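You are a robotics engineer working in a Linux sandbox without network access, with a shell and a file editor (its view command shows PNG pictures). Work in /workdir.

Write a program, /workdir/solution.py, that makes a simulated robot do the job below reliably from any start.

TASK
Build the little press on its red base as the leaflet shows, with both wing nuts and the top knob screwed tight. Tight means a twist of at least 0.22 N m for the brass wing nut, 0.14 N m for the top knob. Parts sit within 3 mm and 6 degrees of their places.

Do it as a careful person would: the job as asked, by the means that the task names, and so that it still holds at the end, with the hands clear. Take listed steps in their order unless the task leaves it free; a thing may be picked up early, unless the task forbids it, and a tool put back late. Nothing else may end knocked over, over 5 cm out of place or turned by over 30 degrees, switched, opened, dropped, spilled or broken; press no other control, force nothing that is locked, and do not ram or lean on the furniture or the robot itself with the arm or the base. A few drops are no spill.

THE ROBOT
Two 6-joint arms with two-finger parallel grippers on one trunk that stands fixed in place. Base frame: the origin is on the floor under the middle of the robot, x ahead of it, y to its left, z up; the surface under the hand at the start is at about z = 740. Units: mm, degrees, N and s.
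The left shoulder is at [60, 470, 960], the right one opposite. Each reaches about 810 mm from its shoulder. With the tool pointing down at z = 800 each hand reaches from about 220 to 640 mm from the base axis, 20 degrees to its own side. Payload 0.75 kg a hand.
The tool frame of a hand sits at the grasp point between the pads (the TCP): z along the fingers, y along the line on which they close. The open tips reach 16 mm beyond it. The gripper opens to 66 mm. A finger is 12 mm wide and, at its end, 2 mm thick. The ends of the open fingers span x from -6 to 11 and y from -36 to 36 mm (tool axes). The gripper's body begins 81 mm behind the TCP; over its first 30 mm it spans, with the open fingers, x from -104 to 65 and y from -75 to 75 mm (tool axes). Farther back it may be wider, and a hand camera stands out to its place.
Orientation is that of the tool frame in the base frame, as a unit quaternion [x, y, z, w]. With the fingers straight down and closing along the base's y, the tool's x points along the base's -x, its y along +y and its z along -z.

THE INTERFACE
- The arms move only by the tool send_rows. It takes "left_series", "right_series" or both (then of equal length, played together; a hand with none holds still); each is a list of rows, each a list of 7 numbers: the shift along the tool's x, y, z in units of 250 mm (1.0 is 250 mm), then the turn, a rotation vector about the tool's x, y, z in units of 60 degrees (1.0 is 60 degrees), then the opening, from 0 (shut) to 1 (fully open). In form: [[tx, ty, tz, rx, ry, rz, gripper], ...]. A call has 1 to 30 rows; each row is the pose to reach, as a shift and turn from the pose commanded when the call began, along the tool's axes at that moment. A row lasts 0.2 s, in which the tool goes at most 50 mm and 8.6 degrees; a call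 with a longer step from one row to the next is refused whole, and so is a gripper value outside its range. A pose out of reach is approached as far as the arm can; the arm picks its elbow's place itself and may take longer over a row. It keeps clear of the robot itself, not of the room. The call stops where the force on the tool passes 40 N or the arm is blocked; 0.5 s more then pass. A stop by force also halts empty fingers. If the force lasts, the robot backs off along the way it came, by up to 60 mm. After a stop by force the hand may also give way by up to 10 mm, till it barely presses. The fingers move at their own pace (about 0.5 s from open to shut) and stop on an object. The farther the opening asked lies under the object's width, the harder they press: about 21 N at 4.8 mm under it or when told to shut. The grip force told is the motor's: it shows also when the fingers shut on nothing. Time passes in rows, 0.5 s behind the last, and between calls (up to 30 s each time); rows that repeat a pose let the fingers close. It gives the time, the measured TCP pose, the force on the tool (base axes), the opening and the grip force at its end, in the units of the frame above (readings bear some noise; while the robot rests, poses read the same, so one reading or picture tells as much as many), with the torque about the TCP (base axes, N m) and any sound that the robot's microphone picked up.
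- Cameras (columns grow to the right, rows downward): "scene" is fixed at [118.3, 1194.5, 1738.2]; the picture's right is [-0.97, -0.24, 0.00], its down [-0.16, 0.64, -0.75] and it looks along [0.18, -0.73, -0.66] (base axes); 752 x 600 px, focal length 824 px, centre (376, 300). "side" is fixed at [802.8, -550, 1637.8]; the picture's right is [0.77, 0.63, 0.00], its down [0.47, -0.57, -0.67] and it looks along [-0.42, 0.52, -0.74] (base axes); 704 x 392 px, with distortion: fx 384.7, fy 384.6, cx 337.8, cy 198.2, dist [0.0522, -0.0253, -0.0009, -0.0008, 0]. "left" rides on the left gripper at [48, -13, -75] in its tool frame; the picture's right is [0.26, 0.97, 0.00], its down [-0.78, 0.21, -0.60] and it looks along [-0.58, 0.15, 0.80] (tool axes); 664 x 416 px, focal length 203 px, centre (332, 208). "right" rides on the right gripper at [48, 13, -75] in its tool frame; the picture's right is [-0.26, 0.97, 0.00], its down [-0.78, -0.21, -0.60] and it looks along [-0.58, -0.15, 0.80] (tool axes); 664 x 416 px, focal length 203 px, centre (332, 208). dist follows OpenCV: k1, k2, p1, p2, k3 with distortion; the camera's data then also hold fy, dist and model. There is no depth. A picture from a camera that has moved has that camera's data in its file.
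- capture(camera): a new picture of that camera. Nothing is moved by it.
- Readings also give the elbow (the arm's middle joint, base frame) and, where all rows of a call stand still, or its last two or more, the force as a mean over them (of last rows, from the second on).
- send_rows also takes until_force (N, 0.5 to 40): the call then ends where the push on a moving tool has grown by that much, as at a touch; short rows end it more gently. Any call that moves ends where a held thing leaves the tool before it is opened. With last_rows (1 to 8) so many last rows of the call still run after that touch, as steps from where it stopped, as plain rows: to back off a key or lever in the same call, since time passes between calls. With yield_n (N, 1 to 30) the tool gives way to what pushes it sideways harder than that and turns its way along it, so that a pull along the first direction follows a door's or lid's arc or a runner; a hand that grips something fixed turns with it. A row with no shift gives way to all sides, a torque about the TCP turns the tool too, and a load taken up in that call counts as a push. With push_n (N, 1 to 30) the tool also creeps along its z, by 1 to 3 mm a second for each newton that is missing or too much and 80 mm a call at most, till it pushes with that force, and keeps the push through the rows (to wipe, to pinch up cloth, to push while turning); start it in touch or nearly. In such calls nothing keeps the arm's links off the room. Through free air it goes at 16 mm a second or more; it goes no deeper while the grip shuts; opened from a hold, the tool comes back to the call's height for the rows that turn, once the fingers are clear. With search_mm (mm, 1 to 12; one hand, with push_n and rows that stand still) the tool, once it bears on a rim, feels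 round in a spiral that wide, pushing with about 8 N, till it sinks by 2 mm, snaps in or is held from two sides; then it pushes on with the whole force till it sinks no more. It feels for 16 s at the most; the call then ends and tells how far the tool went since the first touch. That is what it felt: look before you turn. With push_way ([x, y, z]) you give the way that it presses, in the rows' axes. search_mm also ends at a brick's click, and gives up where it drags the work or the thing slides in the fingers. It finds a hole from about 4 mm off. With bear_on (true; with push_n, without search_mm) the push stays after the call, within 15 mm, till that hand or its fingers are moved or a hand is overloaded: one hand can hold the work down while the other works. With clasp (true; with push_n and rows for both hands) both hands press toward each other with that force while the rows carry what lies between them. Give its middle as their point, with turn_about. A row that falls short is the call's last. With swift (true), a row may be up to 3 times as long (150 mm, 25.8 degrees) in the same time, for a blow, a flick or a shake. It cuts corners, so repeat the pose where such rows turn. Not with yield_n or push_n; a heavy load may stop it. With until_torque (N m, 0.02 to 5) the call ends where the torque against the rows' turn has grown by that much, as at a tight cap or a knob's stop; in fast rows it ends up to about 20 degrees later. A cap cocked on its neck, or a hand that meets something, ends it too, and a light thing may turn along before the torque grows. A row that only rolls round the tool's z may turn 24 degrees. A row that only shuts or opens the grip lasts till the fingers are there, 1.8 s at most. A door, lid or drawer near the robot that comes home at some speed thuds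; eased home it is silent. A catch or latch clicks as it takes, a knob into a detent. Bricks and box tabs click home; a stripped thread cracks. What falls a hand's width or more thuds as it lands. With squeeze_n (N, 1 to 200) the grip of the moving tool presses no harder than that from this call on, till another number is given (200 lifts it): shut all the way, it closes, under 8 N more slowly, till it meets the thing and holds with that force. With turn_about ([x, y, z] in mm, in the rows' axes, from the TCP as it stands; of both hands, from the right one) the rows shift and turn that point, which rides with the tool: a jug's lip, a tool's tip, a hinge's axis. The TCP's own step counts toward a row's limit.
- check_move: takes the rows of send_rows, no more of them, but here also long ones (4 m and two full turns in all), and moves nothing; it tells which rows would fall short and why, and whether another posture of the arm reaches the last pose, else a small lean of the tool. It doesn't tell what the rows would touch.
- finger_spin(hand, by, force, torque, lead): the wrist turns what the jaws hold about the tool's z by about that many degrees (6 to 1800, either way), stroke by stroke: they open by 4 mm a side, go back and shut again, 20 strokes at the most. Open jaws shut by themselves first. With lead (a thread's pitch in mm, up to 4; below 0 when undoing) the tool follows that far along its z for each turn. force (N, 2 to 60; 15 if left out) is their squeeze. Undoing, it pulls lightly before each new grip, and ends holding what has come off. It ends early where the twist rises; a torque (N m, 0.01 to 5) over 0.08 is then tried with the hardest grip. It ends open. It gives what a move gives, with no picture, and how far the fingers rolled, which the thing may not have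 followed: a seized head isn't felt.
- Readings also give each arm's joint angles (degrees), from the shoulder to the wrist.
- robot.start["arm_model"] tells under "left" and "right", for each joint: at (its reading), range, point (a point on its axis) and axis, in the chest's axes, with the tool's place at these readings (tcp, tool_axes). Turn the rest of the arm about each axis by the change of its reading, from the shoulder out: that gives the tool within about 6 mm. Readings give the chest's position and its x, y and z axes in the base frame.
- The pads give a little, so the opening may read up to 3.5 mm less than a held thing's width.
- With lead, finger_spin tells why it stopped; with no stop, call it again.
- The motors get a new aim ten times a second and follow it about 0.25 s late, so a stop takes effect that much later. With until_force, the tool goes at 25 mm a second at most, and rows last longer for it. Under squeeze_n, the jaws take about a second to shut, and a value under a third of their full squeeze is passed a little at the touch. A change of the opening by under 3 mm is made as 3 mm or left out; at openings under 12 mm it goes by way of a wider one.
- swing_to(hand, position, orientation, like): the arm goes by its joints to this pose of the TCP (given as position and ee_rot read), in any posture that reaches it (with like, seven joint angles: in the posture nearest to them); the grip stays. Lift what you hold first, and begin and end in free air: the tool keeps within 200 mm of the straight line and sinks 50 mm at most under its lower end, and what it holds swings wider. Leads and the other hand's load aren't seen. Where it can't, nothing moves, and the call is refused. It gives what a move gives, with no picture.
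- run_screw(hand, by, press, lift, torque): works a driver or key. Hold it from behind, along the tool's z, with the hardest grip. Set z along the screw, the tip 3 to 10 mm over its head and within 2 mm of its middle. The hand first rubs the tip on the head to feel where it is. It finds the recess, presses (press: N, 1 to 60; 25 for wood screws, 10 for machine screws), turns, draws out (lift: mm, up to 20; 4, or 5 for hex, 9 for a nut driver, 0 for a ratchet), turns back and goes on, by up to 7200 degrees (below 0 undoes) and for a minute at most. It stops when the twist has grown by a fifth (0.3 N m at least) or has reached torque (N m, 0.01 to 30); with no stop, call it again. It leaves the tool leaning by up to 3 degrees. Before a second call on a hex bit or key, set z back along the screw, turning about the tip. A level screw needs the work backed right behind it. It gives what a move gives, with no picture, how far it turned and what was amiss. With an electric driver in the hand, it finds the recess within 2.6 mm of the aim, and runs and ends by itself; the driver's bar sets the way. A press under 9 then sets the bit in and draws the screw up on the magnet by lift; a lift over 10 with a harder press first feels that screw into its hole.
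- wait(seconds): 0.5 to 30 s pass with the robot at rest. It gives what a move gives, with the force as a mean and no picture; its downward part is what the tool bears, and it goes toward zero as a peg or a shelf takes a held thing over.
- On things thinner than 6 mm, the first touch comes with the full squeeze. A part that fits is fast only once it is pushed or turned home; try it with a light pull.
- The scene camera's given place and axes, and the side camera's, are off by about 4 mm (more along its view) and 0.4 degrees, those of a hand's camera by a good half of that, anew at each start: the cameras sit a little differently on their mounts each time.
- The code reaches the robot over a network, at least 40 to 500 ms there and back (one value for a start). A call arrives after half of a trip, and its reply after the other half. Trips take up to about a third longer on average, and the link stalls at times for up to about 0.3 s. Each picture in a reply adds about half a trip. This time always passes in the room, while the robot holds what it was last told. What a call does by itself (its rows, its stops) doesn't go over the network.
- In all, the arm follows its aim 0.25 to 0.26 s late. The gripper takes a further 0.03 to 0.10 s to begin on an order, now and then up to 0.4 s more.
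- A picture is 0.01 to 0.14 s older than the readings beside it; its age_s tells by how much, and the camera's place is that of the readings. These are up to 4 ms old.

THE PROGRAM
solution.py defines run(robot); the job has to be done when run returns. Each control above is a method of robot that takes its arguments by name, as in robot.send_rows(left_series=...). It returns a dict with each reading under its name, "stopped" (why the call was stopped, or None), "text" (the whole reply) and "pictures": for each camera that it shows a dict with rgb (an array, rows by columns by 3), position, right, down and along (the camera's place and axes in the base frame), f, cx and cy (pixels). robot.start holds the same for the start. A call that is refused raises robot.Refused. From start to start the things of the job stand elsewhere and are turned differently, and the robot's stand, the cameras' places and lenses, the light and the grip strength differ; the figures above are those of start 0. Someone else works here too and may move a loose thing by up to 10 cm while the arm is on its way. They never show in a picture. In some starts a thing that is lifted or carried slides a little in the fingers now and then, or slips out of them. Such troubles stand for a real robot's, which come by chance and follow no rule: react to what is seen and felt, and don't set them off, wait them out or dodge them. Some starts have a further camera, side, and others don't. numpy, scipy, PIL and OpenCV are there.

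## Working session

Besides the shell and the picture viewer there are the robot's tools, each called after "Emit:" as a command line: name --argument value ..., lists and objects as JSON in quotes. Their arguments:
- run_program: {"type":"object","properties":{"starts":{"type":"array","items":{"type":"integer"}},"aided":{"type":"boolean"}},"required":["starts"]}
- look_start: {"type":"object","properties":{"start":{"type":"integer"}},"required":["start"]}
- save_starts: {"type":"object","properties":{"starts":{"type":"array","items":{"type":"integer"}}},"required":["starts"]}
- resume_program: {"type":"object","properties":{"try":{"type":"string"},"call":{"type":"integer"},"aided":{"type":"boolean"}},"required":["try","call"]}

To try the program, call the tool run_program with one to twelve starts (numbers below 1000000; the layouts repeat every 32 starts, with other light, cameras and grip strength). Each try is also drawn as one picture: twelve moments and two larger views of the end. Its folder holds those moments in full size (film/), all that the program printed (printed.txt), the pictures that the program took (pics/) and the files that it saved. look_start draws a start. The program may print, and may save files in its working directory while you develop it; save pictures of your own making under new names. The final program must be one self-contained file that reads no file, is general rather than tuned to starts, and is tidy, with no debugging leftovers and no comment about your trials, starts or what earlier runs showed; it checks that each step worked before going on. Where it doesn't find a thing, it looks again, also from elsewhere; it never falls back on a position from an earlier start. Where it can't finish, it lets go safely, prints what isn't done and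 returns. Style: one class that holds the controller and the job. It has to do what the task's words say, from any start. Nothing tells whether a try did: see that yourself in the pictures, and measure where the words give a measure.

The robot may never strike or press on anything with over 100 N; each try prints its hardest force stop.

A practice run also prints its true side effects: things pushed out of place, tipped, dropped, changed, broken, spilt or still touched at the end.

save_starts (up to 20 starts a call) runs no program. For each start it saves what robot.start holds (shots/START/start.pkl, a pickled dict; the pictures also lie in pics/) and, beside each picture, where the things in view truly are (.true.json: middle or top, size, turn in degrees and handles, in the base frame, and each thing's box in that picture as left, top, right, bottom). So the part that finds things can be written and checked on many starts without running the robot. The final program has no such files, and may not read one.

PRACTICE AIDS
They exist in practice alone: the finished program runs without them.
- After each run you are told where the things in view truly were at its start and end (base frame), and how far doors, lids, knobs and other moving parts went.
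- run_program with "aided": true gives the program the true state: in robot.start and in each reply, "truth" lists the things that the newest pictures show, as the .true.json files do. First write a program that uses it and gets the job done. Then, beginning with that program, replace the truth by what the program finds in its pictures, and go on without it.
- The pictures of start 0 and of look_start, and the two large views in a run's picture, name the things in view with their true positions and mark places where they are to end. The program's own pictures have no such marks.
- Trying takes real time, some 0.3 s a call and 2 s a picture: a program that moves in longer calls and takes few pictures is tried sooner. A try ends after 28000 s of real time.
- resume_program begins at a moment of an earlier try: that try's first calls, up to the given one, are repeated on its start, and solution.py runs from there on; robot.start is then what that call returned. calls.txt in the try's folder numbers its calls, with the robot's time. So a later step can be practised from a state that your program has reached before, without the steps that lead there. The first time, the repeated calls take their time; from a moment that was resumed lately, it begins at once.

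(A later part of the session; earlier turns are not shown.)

Emit:
run_program --starts '[30,31,33,36,38,40,42,47,52,58]'

```text
start 30: the program ran to its end; ended at 1308 s after 890 calls; force stops 0; side effects: none; picture: runs/034_start30/film.png
truly, at the start (base frame, mm): drain plate middle [499.0, 179.0, 753.0], turned 156.0 degrees; stave panel middle [479.0, 437.0, 780.0], turned 1.0 degrees; stave panel middle [303.0, 394.0, 780.0], turned 42.0 degrees; stave panel middle [356.0, 128.0, 780.0], turned 162.0 degrees; stave panel middle [334.0, 236.0, 780.0], turned 63.0 degrees; stave panel middle [647.0, 128.0, 780.0], turned -52.0 degrees; press hoop middle [391.0, -234.0, 748.0], turned 85.0 degrees; press beam middle [577.0, -378.0, 797.0], turned 11.0 degrees; hand wheel middle [559.0, -162.0, 746.0], turned -139.0 degrees; brass wing nut middle [337.0, 41.0, 749.0], turned 167.0 degrees; brass wing nut middle [320.0, -115.0, 749.0], turned -29.0 degrees; top knob middle [361.0, -386.0, 751.0], turned 95.0 degrees
truly, at the end (base frame, mm): drain plate middle [461.0, -1.0, 768.0], turned 139.0 degrees; stave panel middle [508.0, -1.0, 794.0], turned 1.0 degrees; stave panel middle [421.0, -28.0, 794.0], turned -144.0 degrees; stave panel middle [474.0, -46.0, 794.0], turned -71.0 degrees; stave panel middle [476.0, 46.0, 794.0], turned 72.0 degrees; stave panel middle [421.0, 29.0, 794.0], turned 143.0 degrees; press hoop middle [460.0, 0.0, 820.0], turned 146.0 degrees; press beam middle [460.0, 1.0, 871.0], turned 90.0 degrees; hand wheel middle [461.0, 1.0, 916.0], turned -90.0 degrees; brass wing nut middle [460.0, 88.0, 897.0], turned 40.0 degrees; brass wing nut middle [460.0, -88.0, 897.0], turned -49.0 degrees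; top knob middle [460.0, 1.0, 933.0], turned 82.0 degrees
The press is built.

start 31: the program ran to its end; ended at 1831 s after 926 calls; force stops 0; side effects: none; picture: runs/034_start31/film.png
truly, at the start (base frame, mm): drain plate middle [600.0, 294.0, 753.0], turned -103.0 degrees; stave panel middle [262.0, 409.0, 780.0], turned -5.0 degrees; stave panel middle [369.0, 293.0, 780.0], turned -126.0 degrees; stave panel middle [442.0, 345.0, 780.0], turned 40.0 degrees; stave panel middle [220.0, 548.0, 780.0], turned 0.0 degrees; stave panel middle [455.0, 194.0, 780.0], turned 121.0 degrees; press hoop middle [251.0, -260.0, 748.0], turned -153.0 degrees; press beam middle [499.0, -188.0, 797.0], turned -72.0 degrees; hand wheel middle [519.0, 24.0, 746.0], turned -39.0 degrees; brass wing nut middle [385.0, -245.0, 749.0], turned -144.0 degrees; brass wing nut middle [566.0, 180.0, 749.0], turned 103.0 degrees; top knob middle [365.0, -83.0, 751.0], turned 6.0 degrees
truly, at the end (base frame, mm): drain plate middle [360.0, 101.0, 767.0], turned -144.0 degrees; stave panel middle [408.0, 99.0, 794.0], turned 0.0 degrees; stave panel middle [374.0, 56.0, 794.0], turned -71.0 degrees; stave panel middle [322.0, 128.0, 794.0], turned 144.0 degrees; stave panel middle [321.0, 72.0, 794.0], turned -145.0 degrees; stave panel middle [375.0, 145.0, 794.0], turned 72.0 degrees; press hoop middle [360.0, 100.0, 820.0], turned 127.0 degrees; press beam middle [360.0, 101.0, 871.0], turned 90.0 degrees; hand wheel middle [360.0, 100.0, 916.0], turned -92.0 degrees; brass wing nut middle [360.0, 188.0, 897.0], turned 41.0 degrees; brass wing nut middle [360.0, 12.0, 897.0], turned 26.0 degrees; top knob middle [360.0, 101.0, 933.0], turned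 -21.0 degrees
stave: the arm was stopped on its way
stave: the arm was stopped on its way
stave: the arm was stopped on its way
stave: the arm was stopped on its way
The press is built.

start 33: the program ran to its end; ended at 1446 s after 899 calls; force stops 1, the hardest at 40 N; side effects: none; picture: runs/034_start33/film.png
truly, at the start (base frame, mm): drain plate middle [543.0, 2.0, 753.0], turned -65.0 degrees; stave panel middle [290.0, 186.0, 780.0], turned -3.0 degrees; stave panel middle [335.0, 225.0, 780.0], turned 180.0 degrees; stave panel middle [436.0, 312.0, 780.0], turned -37.0 degrees; stave panel middle [439.0, 188.0, 780.0], turned -10.0 degrees; stave panel middle [337.0, 85.0, 780.0], turned 75.0 degrees; press hoop middle [321.0, -324.0, 748.0], turned 99.0 degrees; press beam middle [614.0, -388.0, 797.0], turned -91.0 degrees; hand wheel middle [263.0, -67.0, 746.0], turned 77.0 degrees; brass wing nut middle [502.0, -254.0, 749.0], turned -24.0 degrees; brass wing nut middle [328.0, -202.0, 749.0], turned 31.0 degrees; top knob middle [501.0, -313.0, 751.0], turned -118.0 degrees
truly, at the end (base frame, mm): drain plate middle [411.0, -49.0, 768.0], turned -94.0 degrees; stave panel middle [426.0, -96.0, 794.0], turned -72.0 degrees; stave panel middle [372.0, -79.0, 794.0], turned -144.0 degrees; stave panel middle [371.0, -22.0, 794.0], turned 144.0 degrees; stave panel middle [458.0, -50.0, 794.0], turned 0.0 degrees; stave panel middle [426.0, -5.0, 794.0], turned 72.0 degrees; press hoop middle [410.0, -50.0, 820.0], turned 100.0 degrees; press beam middle [410.0, -50.0, 871.0], turned -90.0 degrees; hand wheel middle [410.0, -50.0, 916.0], turned 89.0 degrees; brass wing nut middle [410.0, 38.0, 897.0],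 turned -38.0 degrees; brass wing nut middle [410.0, -138.0, 897.0], turned 130.0 degrees; top knob middle [410.0, -50.0, 933.0], turned -72.0 degrees
beam: it slipped out of the fingers
nut: it slipped out of the fingers
knob: it is not where it was
The press is built.

start 36: the program ran to its end; ended at 1356 s after 854 calls; force stops 0; side effects: none; picture: runs/034_start36/film.png
truly, at the start (base frame, mm): drain plate middle [676.0, 401.0, 753.0], turned 159.0 degrees; stave panel middle [343.0, 220.0, 780.0], turned -59.0 degrees; stave panel middle [521.0, 259.0, 780.0], turned -71.0 degrees; stave panel middle [448.0, 221.0, 780.0], turned 27.0 degrees; stave panel middle [458.0, 532.0, 780.0], turned -120.0 degrees; stave panel middle [335.0, 126.0, 780.0], turned 107.0 degrees; press hoop middle [495.0, -322.0, 748.0], turned 9.0 degrees; press beam middle [663.0, -313.0, 797.0], turned -111.0 degrees; hand wheel middle [556.0, -122.0, 746.0], turned 169.0 degrees; brass wing nut middle [572.0, 66.0, 749.0], turned -2.0 degrees; brass wing nut middle [459.0, -449.0, 749.0], turned 109.0 degrees; top knob middle [381.0, -81.0, 751.0], turned -172.0 degrees
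truly, at the end (base frame, mm): drain plate middle [461.0, 50.0, 767.0], turned 131.0 degrees; stave panel middle [474.0, 96.0, 794.0], turned 73.0 degrees; stave panel middle [476.0, 4.0, 794.0], turned -71.0 degrees; stave panel middle [508.0, 49.0, 794.0], turned 0.0 degrees; stave panel middle [422.0, 22.0, 794.0], turned -144.0 degrees; stave panel middle [421.0, 79.0, 794.0], turned 144.0 degrees; press hoop middle [460.0, 50.0, 820.0], turned 78.0 degrees; press beam middle [459.0, 50.0, 871.0], turned -90.0 degrees; hand wheel middle [460.0, 50.0, 916.0], turned 180.0 degrees; brass wing nut middle [460.0, 138.0, 897.0], turned 41.0 degrees; brass wing nut middle [460.0, -38.0, 897.0], turned 132.0 degrees; top knob middle [459.0, 50.0, 933.0], turned -154.0 degrees
The press is built.

start 38: the program ran to its end; ended at 2365 s after 1038 calls; force stops 0; side effects: none; picture: runs/034_start38/film.png
truly, at the start (base frame, mm): drain plate middle [493.0, 321.0, 753.0], turned 159.0 degrees; stave panel middle [421.0, 166.0, 780.0], turned -67.0 degrees; stave panel middle [335.0, 55.0, 780.0], turned 130.0 degrees; stave panel middle [377.0, 428.0, 780.0], turned -111.0 degrees; stave panel middle [510.0, 425.0, 780.0], turned 135.0 degrees; stave panel middle [519.0, 198.0, 780.0], turned 84.0 degrees; press hoop middle [354.0, -375.0, 748.0], turned -5.0 degrees; press beam middle [548.0, -264.0, 797.0], turned -83.0 degrees; hand wheel middle [640.0, -90.0, 746.0], turned 3.0 degrees; brass wing nut middle [314.0, 118.0, 749.0], turned 0.0 degrees; brass wing nut middle [323.0, -88.0, 749.0], turned 109.0 degrees; top knob middle [439.0, -173.0, 751.0], turned 16.0 degrees
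truly, at the end (base frame, mm): drain plate middle [460.0, 49.0, 767.0], turned 132.0 degrees; stave panel middle [474.0, 7.0, 794.0], turned -72.0 degrees; stave panel middle [506.0, 50.0, 794.0], turned 2.0 degrees; stave panel middle [423.0, 23.0, 794.0], turned -144.0 degrees; stave panel middle [474.0, 94.0, 794.0], turned 71.0 degrees; stave panel middle [423.0, 77.0, 794.0], turned 144.0 degrees; press hoop middle [458.0, 49.0, 816.0], turned 97.0 degrees; press beam middle [548.0, -264.0, 797.0], turned -83.0 degrees; hand wheel middle [640.0, -90.0, 746.0], turned 3.0 degrees; brass wing nut middle [314.0, 118.0, 749.0], turned 0.0 degrees; brass wing nut middle [323.0, -88.0, 749.0], turned 109.0 degrees; top knob middle [439.0, -173.0, 751.0], turned 16.0 degrees
hoop: it does not sit right
hoop: the grip missed
hoop: it is nowhere to be seen
hoop: it is nowhere to be seen
hoop: it is nowhere to be seen
hoop: no grasp can be found for it
hoop: it is nowhere to be seen
hoop: it is nowhere to be seen
hoop: it is nowhere to be seen
hoop: it is nowhere to be seen
hoop: it is nowhere to be seen
hoop: it is nowhere to be seen
Not done: stave, hoop, beam, nut, wheel, knob

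start 40: the program ran to its end; ended at 1325 s after 862 calls; force stops 0; side effects: none; picture: runs/034_start40/film.png
truly, at the start (base frame, mm): drain plate middle [452.0, 209.0, 753.0], turned -36.0 degrees; stave panel middle [335.0, 102.0, 780.0], turned -67.0 degrees; stave panel middle [445.0, 349.0, 780.0], turned 141.0 degrees; stave panel middle [292.0, 395.0, 780.0], turned -33.0 degrees; stave panel middle [508.0, -12.0, 780.0], turned -99.0 degrees; stave panel middle [571.0, 67.0, 780.0], turned 78.0 degrees; press hoop middle [322.0, -303.0, 748.0], turned -94.0 degrees; press beam middle [582.0, -408.0, 797.0], turned 53.0 degrees; hand wheel middle [351.0, -483.0, 746.0], turned 167.0 degrees; brass wing nut middle [579.0, -147.0, 749.0], turned -113.0 degrees; brass wing nut middle [428.0, -301.0, 749.0], turned 95.0 degrees; top knob middle [279.0, -38.0, 751.0], turned -95.0 degrees
truly, at the end (base frame, mm): stave panel middle [426.0, -96.0, 794.0], turned -71.0 degrees; stave panel middle [458.0, -51.0, 794.0], turned 0.0 degrees; stave panel middle [371.0, -79.0, 794.0], turned -144.0 degrees; stave panel middle [372.0, -21.0, 794.0], turned 144.0 degrees; stave panel middle [425.0, -5.0, 794.0], turned 72.0 degrees; press hoop middle [410.0, -50.0, 820.0], turned -88.0 degrees; press beam middle [410.0, -50.0, 871.0], turned 90.0 degrees; hand wheel middle [410.0, -50.0, 916.0], turned 180.0 degrees; brass wing nut middle [410.0, -138.0, 897.0], turned -52.0 degrees; brass wing nut middle [410.0, 38.0, 897.0], turned -132.0 degrees; top knob middle [410.0, -50.0, 933.0], turned -41.0 degrees
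wheel: it is not where it was
The press is built.

start 42: the program ran to its end; ended at 2135 s after 860 calls; force stops 0; side effects: none; picture: runs/034_start42/film.png
truly, at the start (base frame, mm): drain plate middle [448.0, 327.0, 753.0], turned -63.0 degrees; stave panel middle [575.0, 2.0, 780.0], turned 111.0 degrees; stave panel middle [298.0, 235.0, 780.0], turned 116.0 degrees; stave panel middle [293.0, 103.0, 780.0], turned -4.0 degrees; stave panel middle [440.0, 79.0, 780.0], turned -82.0 degrees; stave panel middle [334.0, 12.0, 780.0], turned 97.0 degrees; press hoop middle [284.0, -473.0, 748.0], turned 141.0 degrees; press beam middle [505.0, -506.0, 797.0], turned -118.0 degrees; hand wheel middle [283.0, -259.0, 746.0], turned 18.0 degrees; brass wing nut middle [501.0, -183.0, 749.0], turned 37.0 degrees; brass wing nut middle [292.0, -78.0, 749.0], turned -61.0 degrees; top knob middle [536.0, -324.0, 751.0], turned 79.0 degrees
truly, at the end (base frame, mm): drain plate middle [410.0, -51.0, 767.0], turned 132.0 degrees; stave panel middle [458.0, -51.0, 794.0], turned 1.0 degrees; stave panel middle [327.0, -104.0, 762.0], turned 44.0 degrees; stave panel middle [424.0, -96.0, 794.0], turned -72.0 degrees; stave panel middle [362.0, -15.0, 794.0], turned 144.0 degrees; stave panel middle [465.0, 35.0, 762.0], turned -116.0 degrees; press hoop middle [438.0, -74.0, 775.0], turned -158.0 degrees; press beam middle [505.0, -506.0, 797.0], turned -118.0 degrees; hand wheel middle [283.0, -259.0, 746.0], turned 18.0 degrees; brass wing nut middle [501.0, -183.0, 749.0], turned 37.0 degrees; brass wing nut middle [312.0, -381.0, 749.0], turned 15.0 degrees; top knob middle [536.0, -324.0, 751.0], turned 79.0 degrees
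stave: it slipped out of the fingers
hoop: it slipped out of the fingers
stave: it is not where it was
stave: it is not where it was
stave: it is not where it was
stave: it is not where it was
stave: it is not where it was
stave: it is not where it was
Not done: stave, hoop, beam, nut, wheel, knob

start 47: the program ran to its end; ended at 1358 s after 891 calls; force stops 0; side effects: none; picture: runs/034_start47/film.png
truly, at the start (base frame, mm): drain plate middle [339.0, 11.0, 753.0], turned -71.0 degrees; stave panel middle [319.0, -208.0, 780.0], turned -56.0 degrees; stave panel middle [285.0, -98.0, 780.0], turned -46.0 degrees; stave panel middle [283.0, 340.0, 780.0], turned 137.0 degrees; stave panel middle [364.0, 150.0, 780.0], turned -23.0 degrees; stave panel middle [614.0, 82.0, 780.0], turned 173.0 degrees; press hoop middle [316.0, -372.0, 748.0], turned 169.0 degrees; press beam middle [628.0, -517.0, 797.0], turned 85.0 degrees; hand wheel middle [477.0, -337.0, 746.0], turned -176.0 degrees; brass wing nut middle [525.0, -221.0, 749.0], turned -80.0 degrees; brass wing nut middle [558.0, -81.0, 749.0], turned 57.0 degrees; top knob middle [453.0, -444.0, 751.0], turned -31.0 degrees
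truly, at the end (base frame, mm): stave panel middle [372.0, -179.0, 794.0], turned -144.0 degrees; stave panel middle [425.0, -195.0, 794.0], turned -72.0 degrees; stave panel middle [424.0, -105.0, 794.0], turned 72.0 degrees; stave panel middle [458.0, -149.0, 794.0], turned 0.0 degrees; stave panel middle [371.0, -122.0, 794.0], turned 144.0 degrees; press hoop middle [410.0, -150.0, 820.0], turned -172.0 degrees; press beam middle [409.0, -151.0, 871.0], turned -90.0 degrees; hand wheel middle [410.0, -150.0, 916.0], turned 180.0 degrees; brass wing nut middle [410.0, -62.0, 897.0], turned -39.0 degrees; brass wing nut middle [410.0, -238.0, 897.0], turned -55.0 degrees; top knob middle [409.0, -151.0, 933.0], turned 42.0 degrees; scrap tray middle [420.0, 800.0, 754.0], turned -90.0 degrees
nut: the grip missed
The press is built.

start 52: the program ran to its end; ended at 1368 s after 900 calls; force stops 0; side effects: none; picture: runs/034_start52/film.png
truly, at the start (base frame, mm): drain plate middle [439.0, 325.0, 753.0], turned 16.0 degrees; stave panel middle [516.0, 45.0, 780.0], turned -82.0 degrees; stave panel middle [399.0, 186.0, 780.0], turned 148.0 degrees; stave panel middle [713.0, 192.0, 780.0], turned -36.0 degrees; stave panel middle [337.0, -243.0, 780.0], turned -134.0 degrees; stave panel middle [509.0, 182.0, 780.0], turned 35.0 degrees; press hoop middle [356.0, -433.0, 748.0], turned -98.0 degrees; press beam middle [556.0, -318.0, 797.0], turned 129.0 degrees; hand wheel middle [538.0, -539.0, 746.0], turned 135.0 degrees; brass wing nut middle [315.0, -155.0, 749.0], turned -114.0 degrees; brass wing nut middle [358.0, 10.0, 749.0], turned -176.0 degrees; top knob middle [344.0, -562.0, 751.0], turned 28.0 degrees
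truly, at the end (base frame, mm): drain plate middle [461.0, -100.0, 767.0], turned -57.0 degrees; stave panel middle [508.0, -100.0, 794.0], turned 0.0 degrees; stave panel middle [476.0, -54.0, 794.0], turned 72.0 degrees; stave panel middle [422.0, -72.0, 794.0], turned 144.0 degrees; stave panel middle [476.0, -145.0, 794.0], turned -72.0 degrees; stave panel middle [422.0, -128.0, 794.0], turned -144.0 degrees; press hoop middle [460.0, -99.0, 820.0], turned -77.0 degrees; press beam middle [461.0, -100.0, 871.0], turned -90.0 degrees; hand wheel middle [460.0, -100.0, 916.0], turned -179.0 degrees; brass wing nut middle [460.0, -188.0, 897.0], turned 118.0 degrees; brass wing nut middle [460.0, -12.0, 897.0], turned 123.0 degrees; top knob middle [461.0, -100.0, 933.0], turned 137.0 degrees
The press is built.

start 58: the program ran to its end; ended at 1961 s after 1182 calls; force stops 0; side effects: none; picture: runs/034_start58/film.png
truly, at the start (base frame, mm): drain plate middle [453.0, 337.0, 753.0], turned -41.0 degrees; stave panel middle [257.0, 348.0, 780.0], turned -39.0 degrees; stave panel middle [340.0, 302.0, 780.0], turned -54.0 degrees; stave panel middle [464.0, 430.0, 780.0], turned -76.0 degrees; stave panel middle [348.0, 584.0, 780.0], turned -50.0 degrees; stave panel middle [349.0, 508.0, 780.0], turned 141.0 degrees; press hoop middle [314.0, -225.0, 748.0], turned 130.0 degrees; press beam middle [551.0, 22.0, 797.0], turned -117.0 degrees; hand wheel middle [587.0, -231.0, 746.0], turned 104.0 degrees; brass wing nut middle [347.0, 230.0, 749.0], turned 69.0 degrees; brass wing nut middle [265.0, 86.0, 749.0], turned -128.0 degrees; top knob middle [485.0, -217.0, 751.0], turned -5.0 degrees
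truly, at the end (base frame, mm): stave panel middle [372.0, 72.0, 794.0], turned -143.0 degrees; stave panel middle [425.0, 56.0, 794.0], turned -72.0 degrees; stave panel middle [424.0, 146.0, 794.0], turned 73.0 degrees; stave panel middle [457.0, 100.0, 794.0], turned 0.0 degrees; stave panel middle [371.0, 129.0, 794.0], turned 143.0 degrees; press hoop middle [410.0, 100.0, 820.0], turned -145.0 degrees; press beam middle [410.0, 100.0, 871.0], turned -90.0 degrees; hand wheel middle [410.0, 100.0, 916.0], turned 91.0 degrees; brass wing nut middle [410.0, 188.0, 897.0], turned 47.0 degrees; brass wing nut middle [410.0, 12.0, 897.0], turned -149.0 degrees; top knob middle [410.0, 100.0, 933.0], turned -2.0 degrees
stave: it slipped out of the fingers
stave: it is not where it was
stave: it is not where it was
stave: the grip missed
stave: it is not where it was
nut: the grip missed
nut: the grip missed
The press is built.
```

```bash
cd /workdir; for s in 38 42; do ls runs/034_start$s/pics/*.png | sed 's/.*\///; s/.png//' | sort -n | awk -F_ '$1>200 && $1<480' | tr '\n' ' '; echo; echo; done
```

```text
201_left 203_left 205_left 207_left 209_left 215_left 217_left 220_left 233_left 235_left 237_left 239_left 247_left 249_left 252_left 266_left 269_right 271_right 277_right 281_right 283_right 298_right 302_left 305_right 310_left 313_right 317_left 320_left 322_left 324_left 326_left 329_right 331_right 333_right 336_right 338_scene 339_side 341_left 343_left 357_left 360_right 364_left 367_left 369_left 371_left 373_left 376_right 378_right 380_right 382_right 385_scene 386_side 388_left 390_left 392_left 394_left 397_right 400_right 402_right 404_right 406_scene 407_side 409_left 411_left 413_left 415_left 418_right 420_right 423_right 425_right 427_scene 428_side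 430_left 433_right 437_left 440_left 442_left 444_left 446_left 449_right 451_right 453_right 455_right 457_scene 458_side 460_left 462_left 464_left 466_left 469_right 471_right 473_right 476_right 478_scene 479_side 

201_left 204_left 206_left 212_left 214_left 224_left 227_right 229_right 240_right 244_left 246_left 248_left 250_left 253_right 256_right 258_right 260_right 262_scene 263_side 265_right 267_right 275_right 277_right 286_right 288_right 291_right 297_right 300_right 304_right 322_right 324_right 326_right 329_right 332_left 334_left 337_left 342_right 344_right 346_right 358_right 362_right 371_right 373_right 375_right 389_right 393_right 405_right 407_right 409_right 414_right 417_right 420_right 432_right 434_right 436_right 442_right 450_right 453_left 455_left 461_right 465_left 467_left 470_left 472_left 475_right 477_right 479_right 
```

View /workdir/runs/034_start38/film.png

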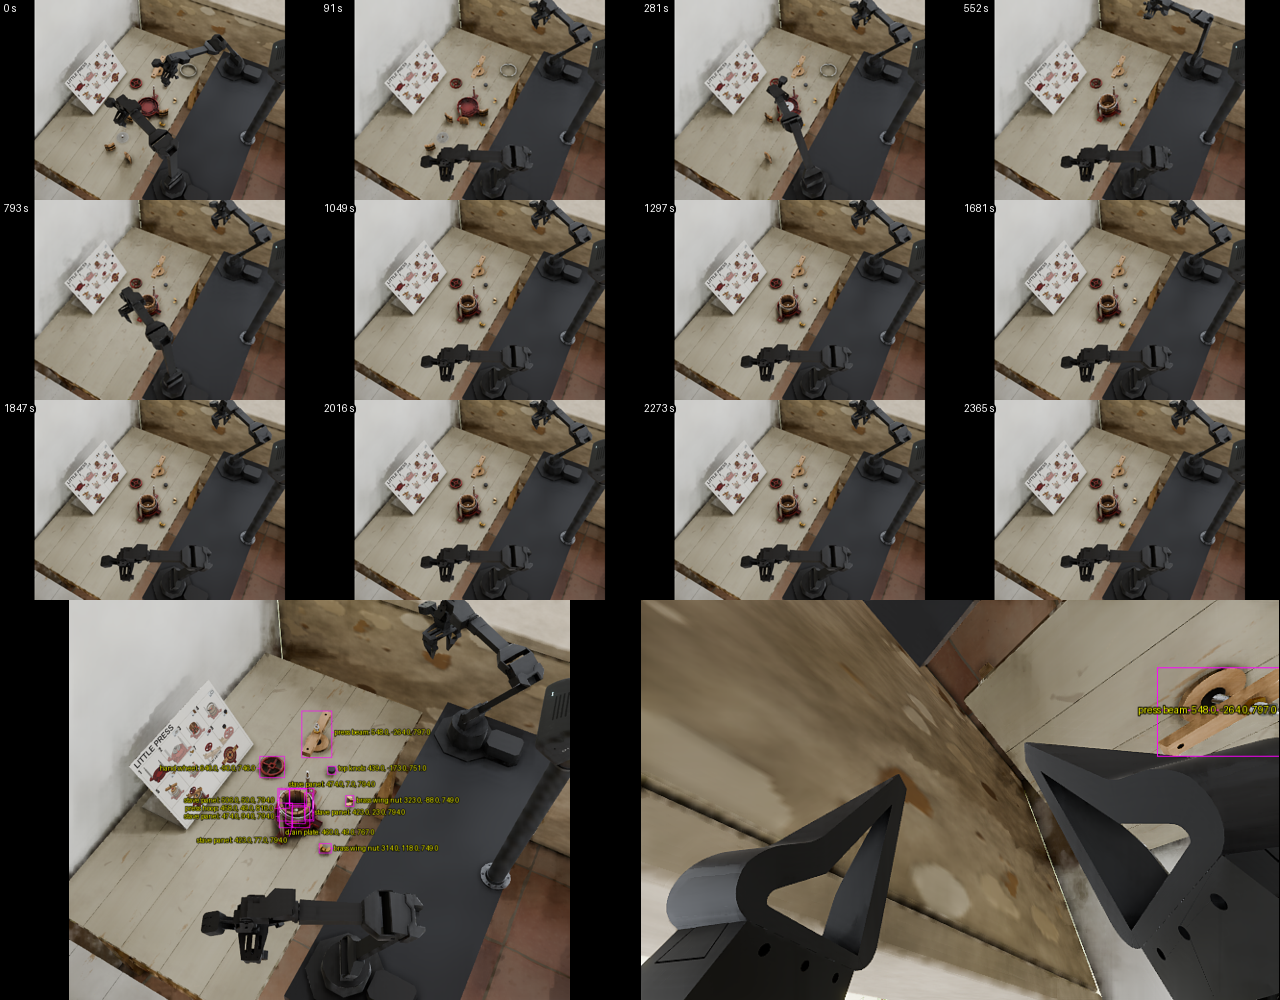

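```bash
cd /workdir && cat > dev/mont2.py <<'E'
import sys,glob,cv2,numpy as np
run=sys.argv[1]; ns=[int(a) for a in sys.argv[2:] if '=' not in a]; o=dict(a.split('=') for a in sys.argv[2:] if '=' in a); cols=int(o.get('cols',3)); x0,y0,x1,y1=map(int,o.get('crop','150,0,514,300').split(','))
W=1500//cols; H=int(W*(y1-y0)/(x1-x0)); ims=[]
for n in ns:
    f=glob.glob(f'/workdir/runs/{run}/pics/%03d_*.png'%n)[0]; im=cv2.resize(cv2.imread(f)[y0:y1,x0:x1],(W,H),interpolation=cv2.INTER_CUBIC); im=(255*(im/255.)**.75).astype(np.uint8)
    cv2.putText(im,f.split('/')[-1][:-4],(4,16),0,.55,(0,255,255),2); ims.append(im)
while len(ims)%cols: ims.append(ims[0]*0)
cv2.imwrite('/workdir/view/a.png',np.vstack([np.hstack(ims[i:i+cols]) for i in range(0,len(ims),cols)]))
E
python dev/mont2.py 034_start38 266 281 283 298 302 305 310 313 317 341 343 357
```

```text
(no output)
```

View /workdir/view/a.png

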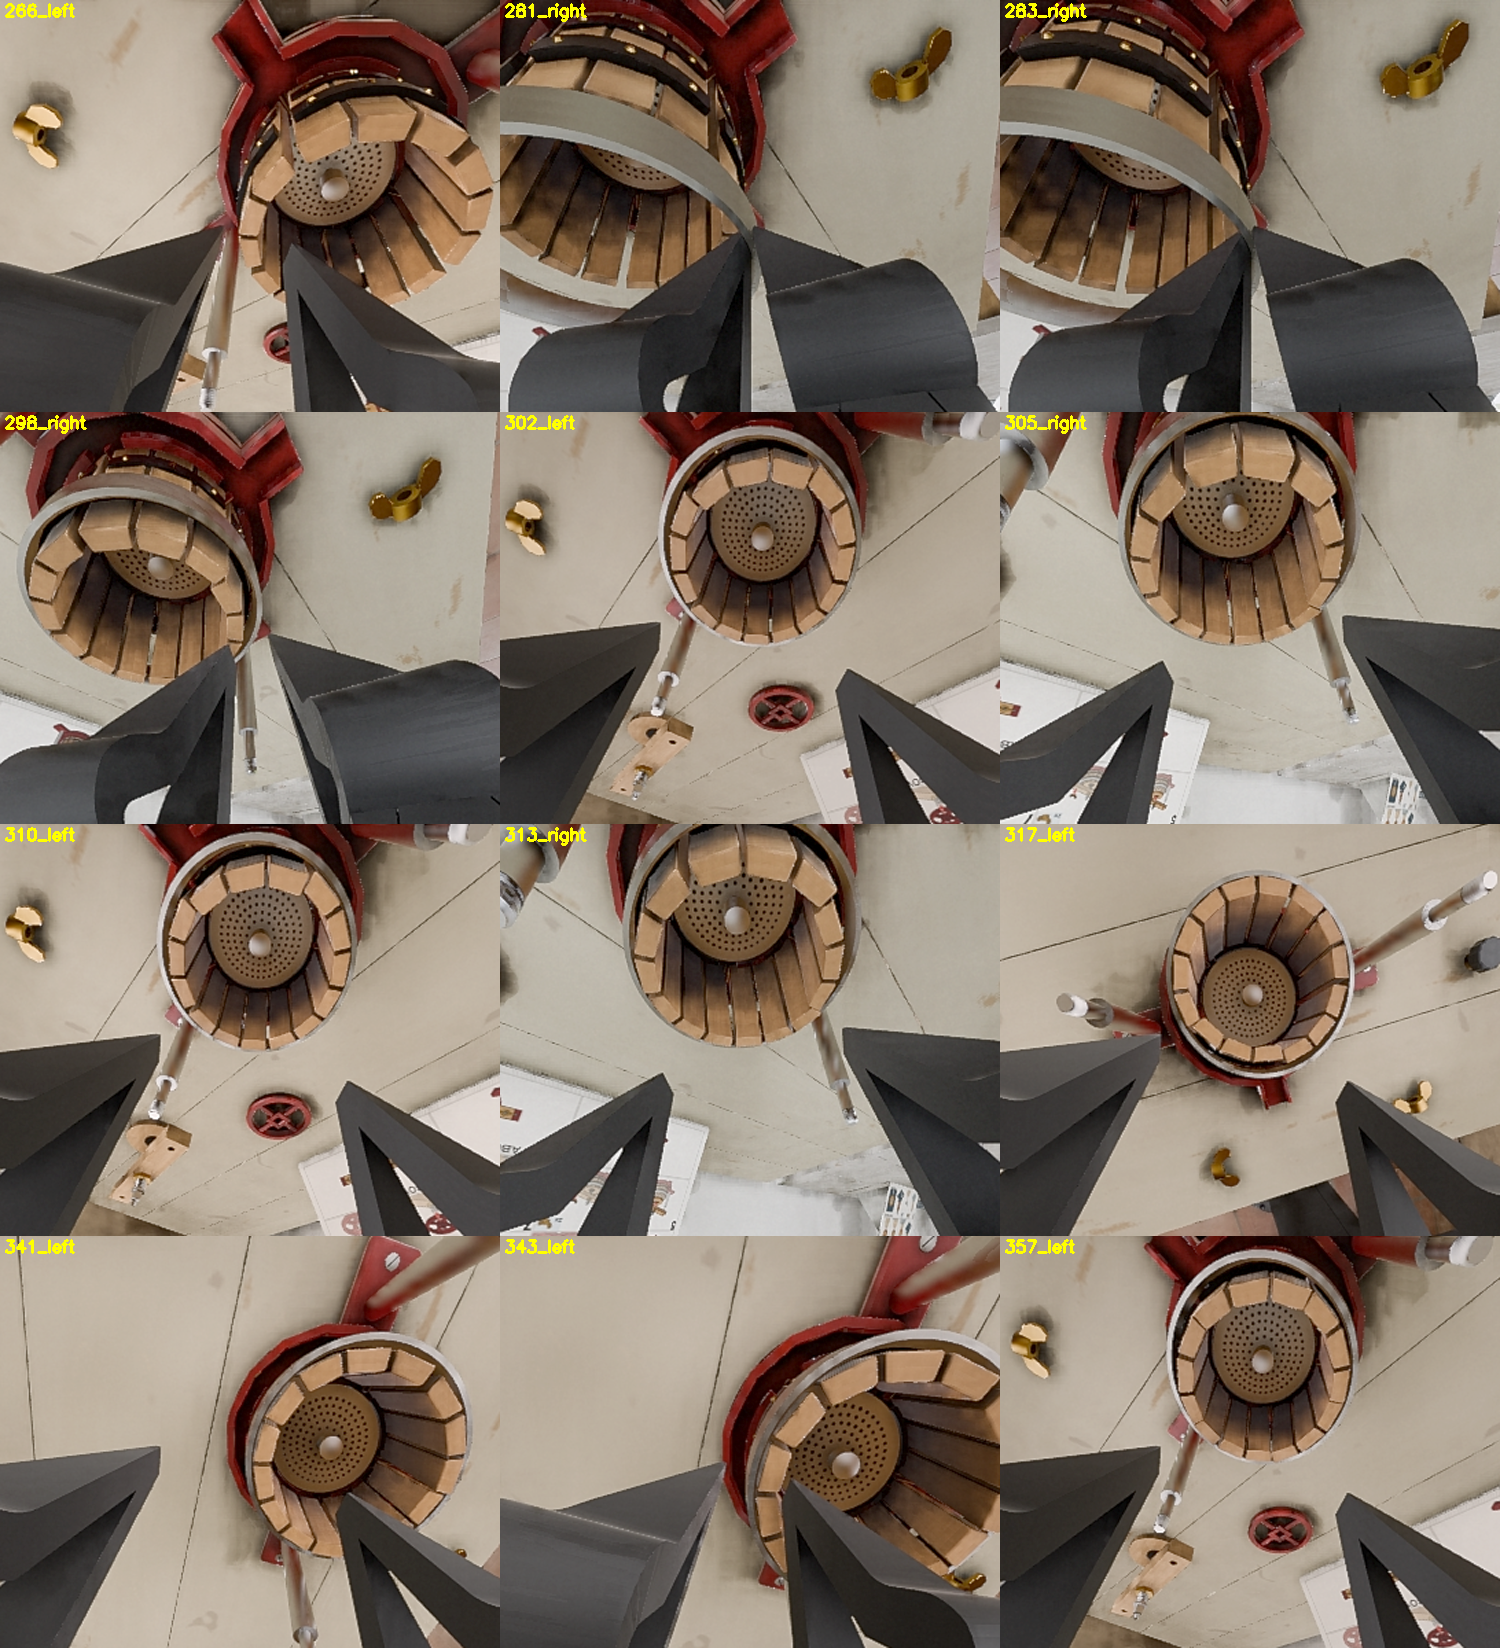

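```bash
cd /workdir && python dev/mont2.py 034_start42 389 393 405 407 409 414 417 420 432 434 436 442 450 453 455 461 cols=4 crop=110,0,554,330; awk '$1>385 && $1<425 {printf "%s@%s%s ", $1,$2,($4=="capture"?"c":"")}' runs/034_start42/calls.txt
```

```text
386@739.1 387@740.5 388@741.7 389@742.0c 390@748.7 391@748.9c 392@750.9 393@751.1c 394@752.3 395@753.2 396@754.1 397@755.7 398@756.7 399@757.0c 400@764.6 401@767.8 402@768.9 403@770.6 404@775.4 405@779.8 406@780.0c 407@786.0 408@791.0 409@791.2c 410@799.0 411@799.3c 412@807.6 413@810.1 414@817.0 415@818.8 416@819.0c 417@838.0 418@839.8 419@842.9 420@843.2c 421@848.5 422@848.8c 423@851.9 424@852.1c 
```

View /workdir/view/a.png

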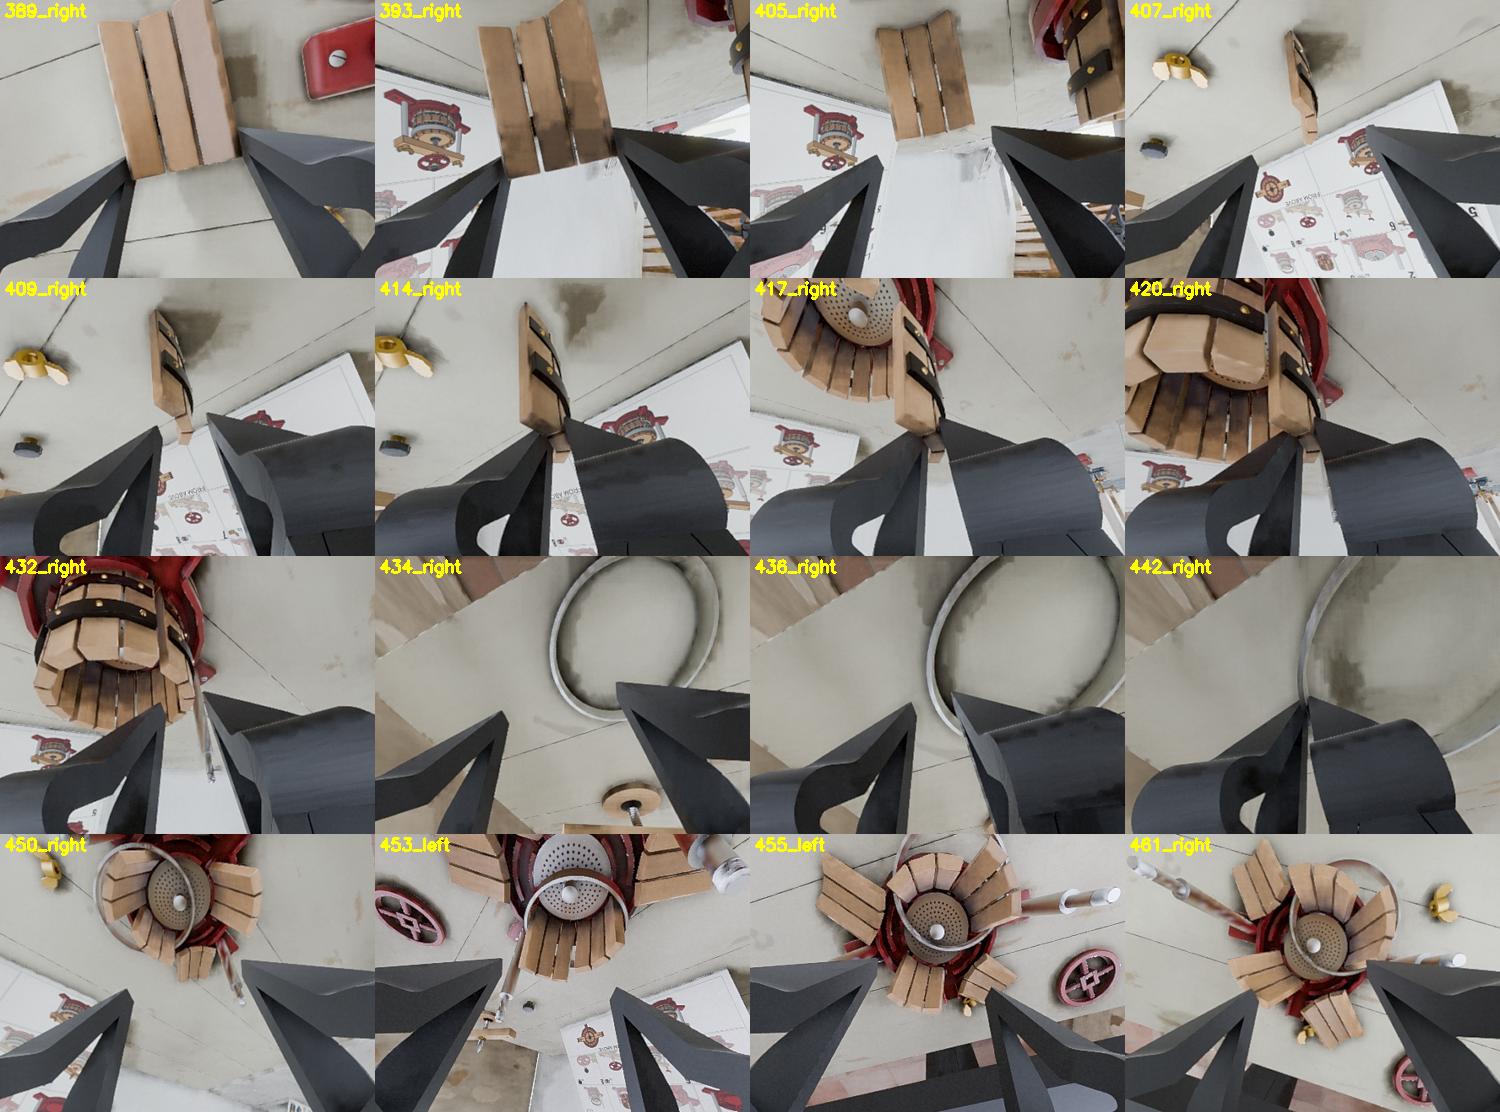

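```bash
cd /workdir; ls dev; wc -l dev/src/*.py
```

```text
__pycache__
a.txt
b.txt
bases.pkl
bench.py
build.sh
ck.py
cl.py
common.py
dbg.py
devrun.py
devrun_old.py
e1.py
e2.py
e3.py
e4.py
e5.py
e6.py
e7.py
e8.py
e81.py
e84.py
e88.py
e9.py
ed.py
err0.pkl
errfit.py
fin.py
fing.py
geo.py
holds.py
jl.py
joint.py
kin.py
leaflets.pkl
lg.sh
lib0.py
lips.py
m14.txt
m3.txt
mock.py
mont.py
mont2.py
press.py
press_023.py
press_024.py
press_old.py
ribs.py
shapefit.py
show.py
src
src_old
stub.py
surveys.py
t1.py
t10.py
t11.py
t12.py
t13.py
t14.py
t15.py
t16.py
t17.py
t18.py
t19.py
t2.py
t20.py
t21.py
t22.py
t23.py
t24.py
t25.py
t26.py
t27.py
t28.py
t3.py
t30.py
t31.py
t32.py
t33.py
t34.py
t35.py
t36.py
t4.py
t40.py
t41.py
t42.py
t43.py
t44.py
t45.py
t46.py
t5.py
t50.py
t51.py
t52.py
t53.py
t54.py
t55.py
t56.py
t57.py
t58.py
t59.py
t6.py
t60.py
t61.py
t62.py
t63.py
t64.py
t65.py
t66.py
t67.py
t68.py
t69.py
t7.py
t70.py
t71.py
t72.py
t73.py
t74.py
t75.py
t76.py
t77.py
t78.py
t79.py
t8.py
t80.py
t81.py
t82.py
t83.py
t84.py
t85.py
t86.py
t87.py
t89.py
t9.py
tr.py
v1_press.py
v2_press.py
vis.py
   198 dev/src/10_head.py
   150 dev/src/20_shapes.py
   223 dev/src/30_vision.py
   139 dev/src/40_room.py
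   238 dev/src/50_plan.py
   173 dev/src/55_find.py
   158 dev/src/60_control.py
   511 dev/src/65_hands.py
   313 dev/src/70_job.py
  2103 total
```

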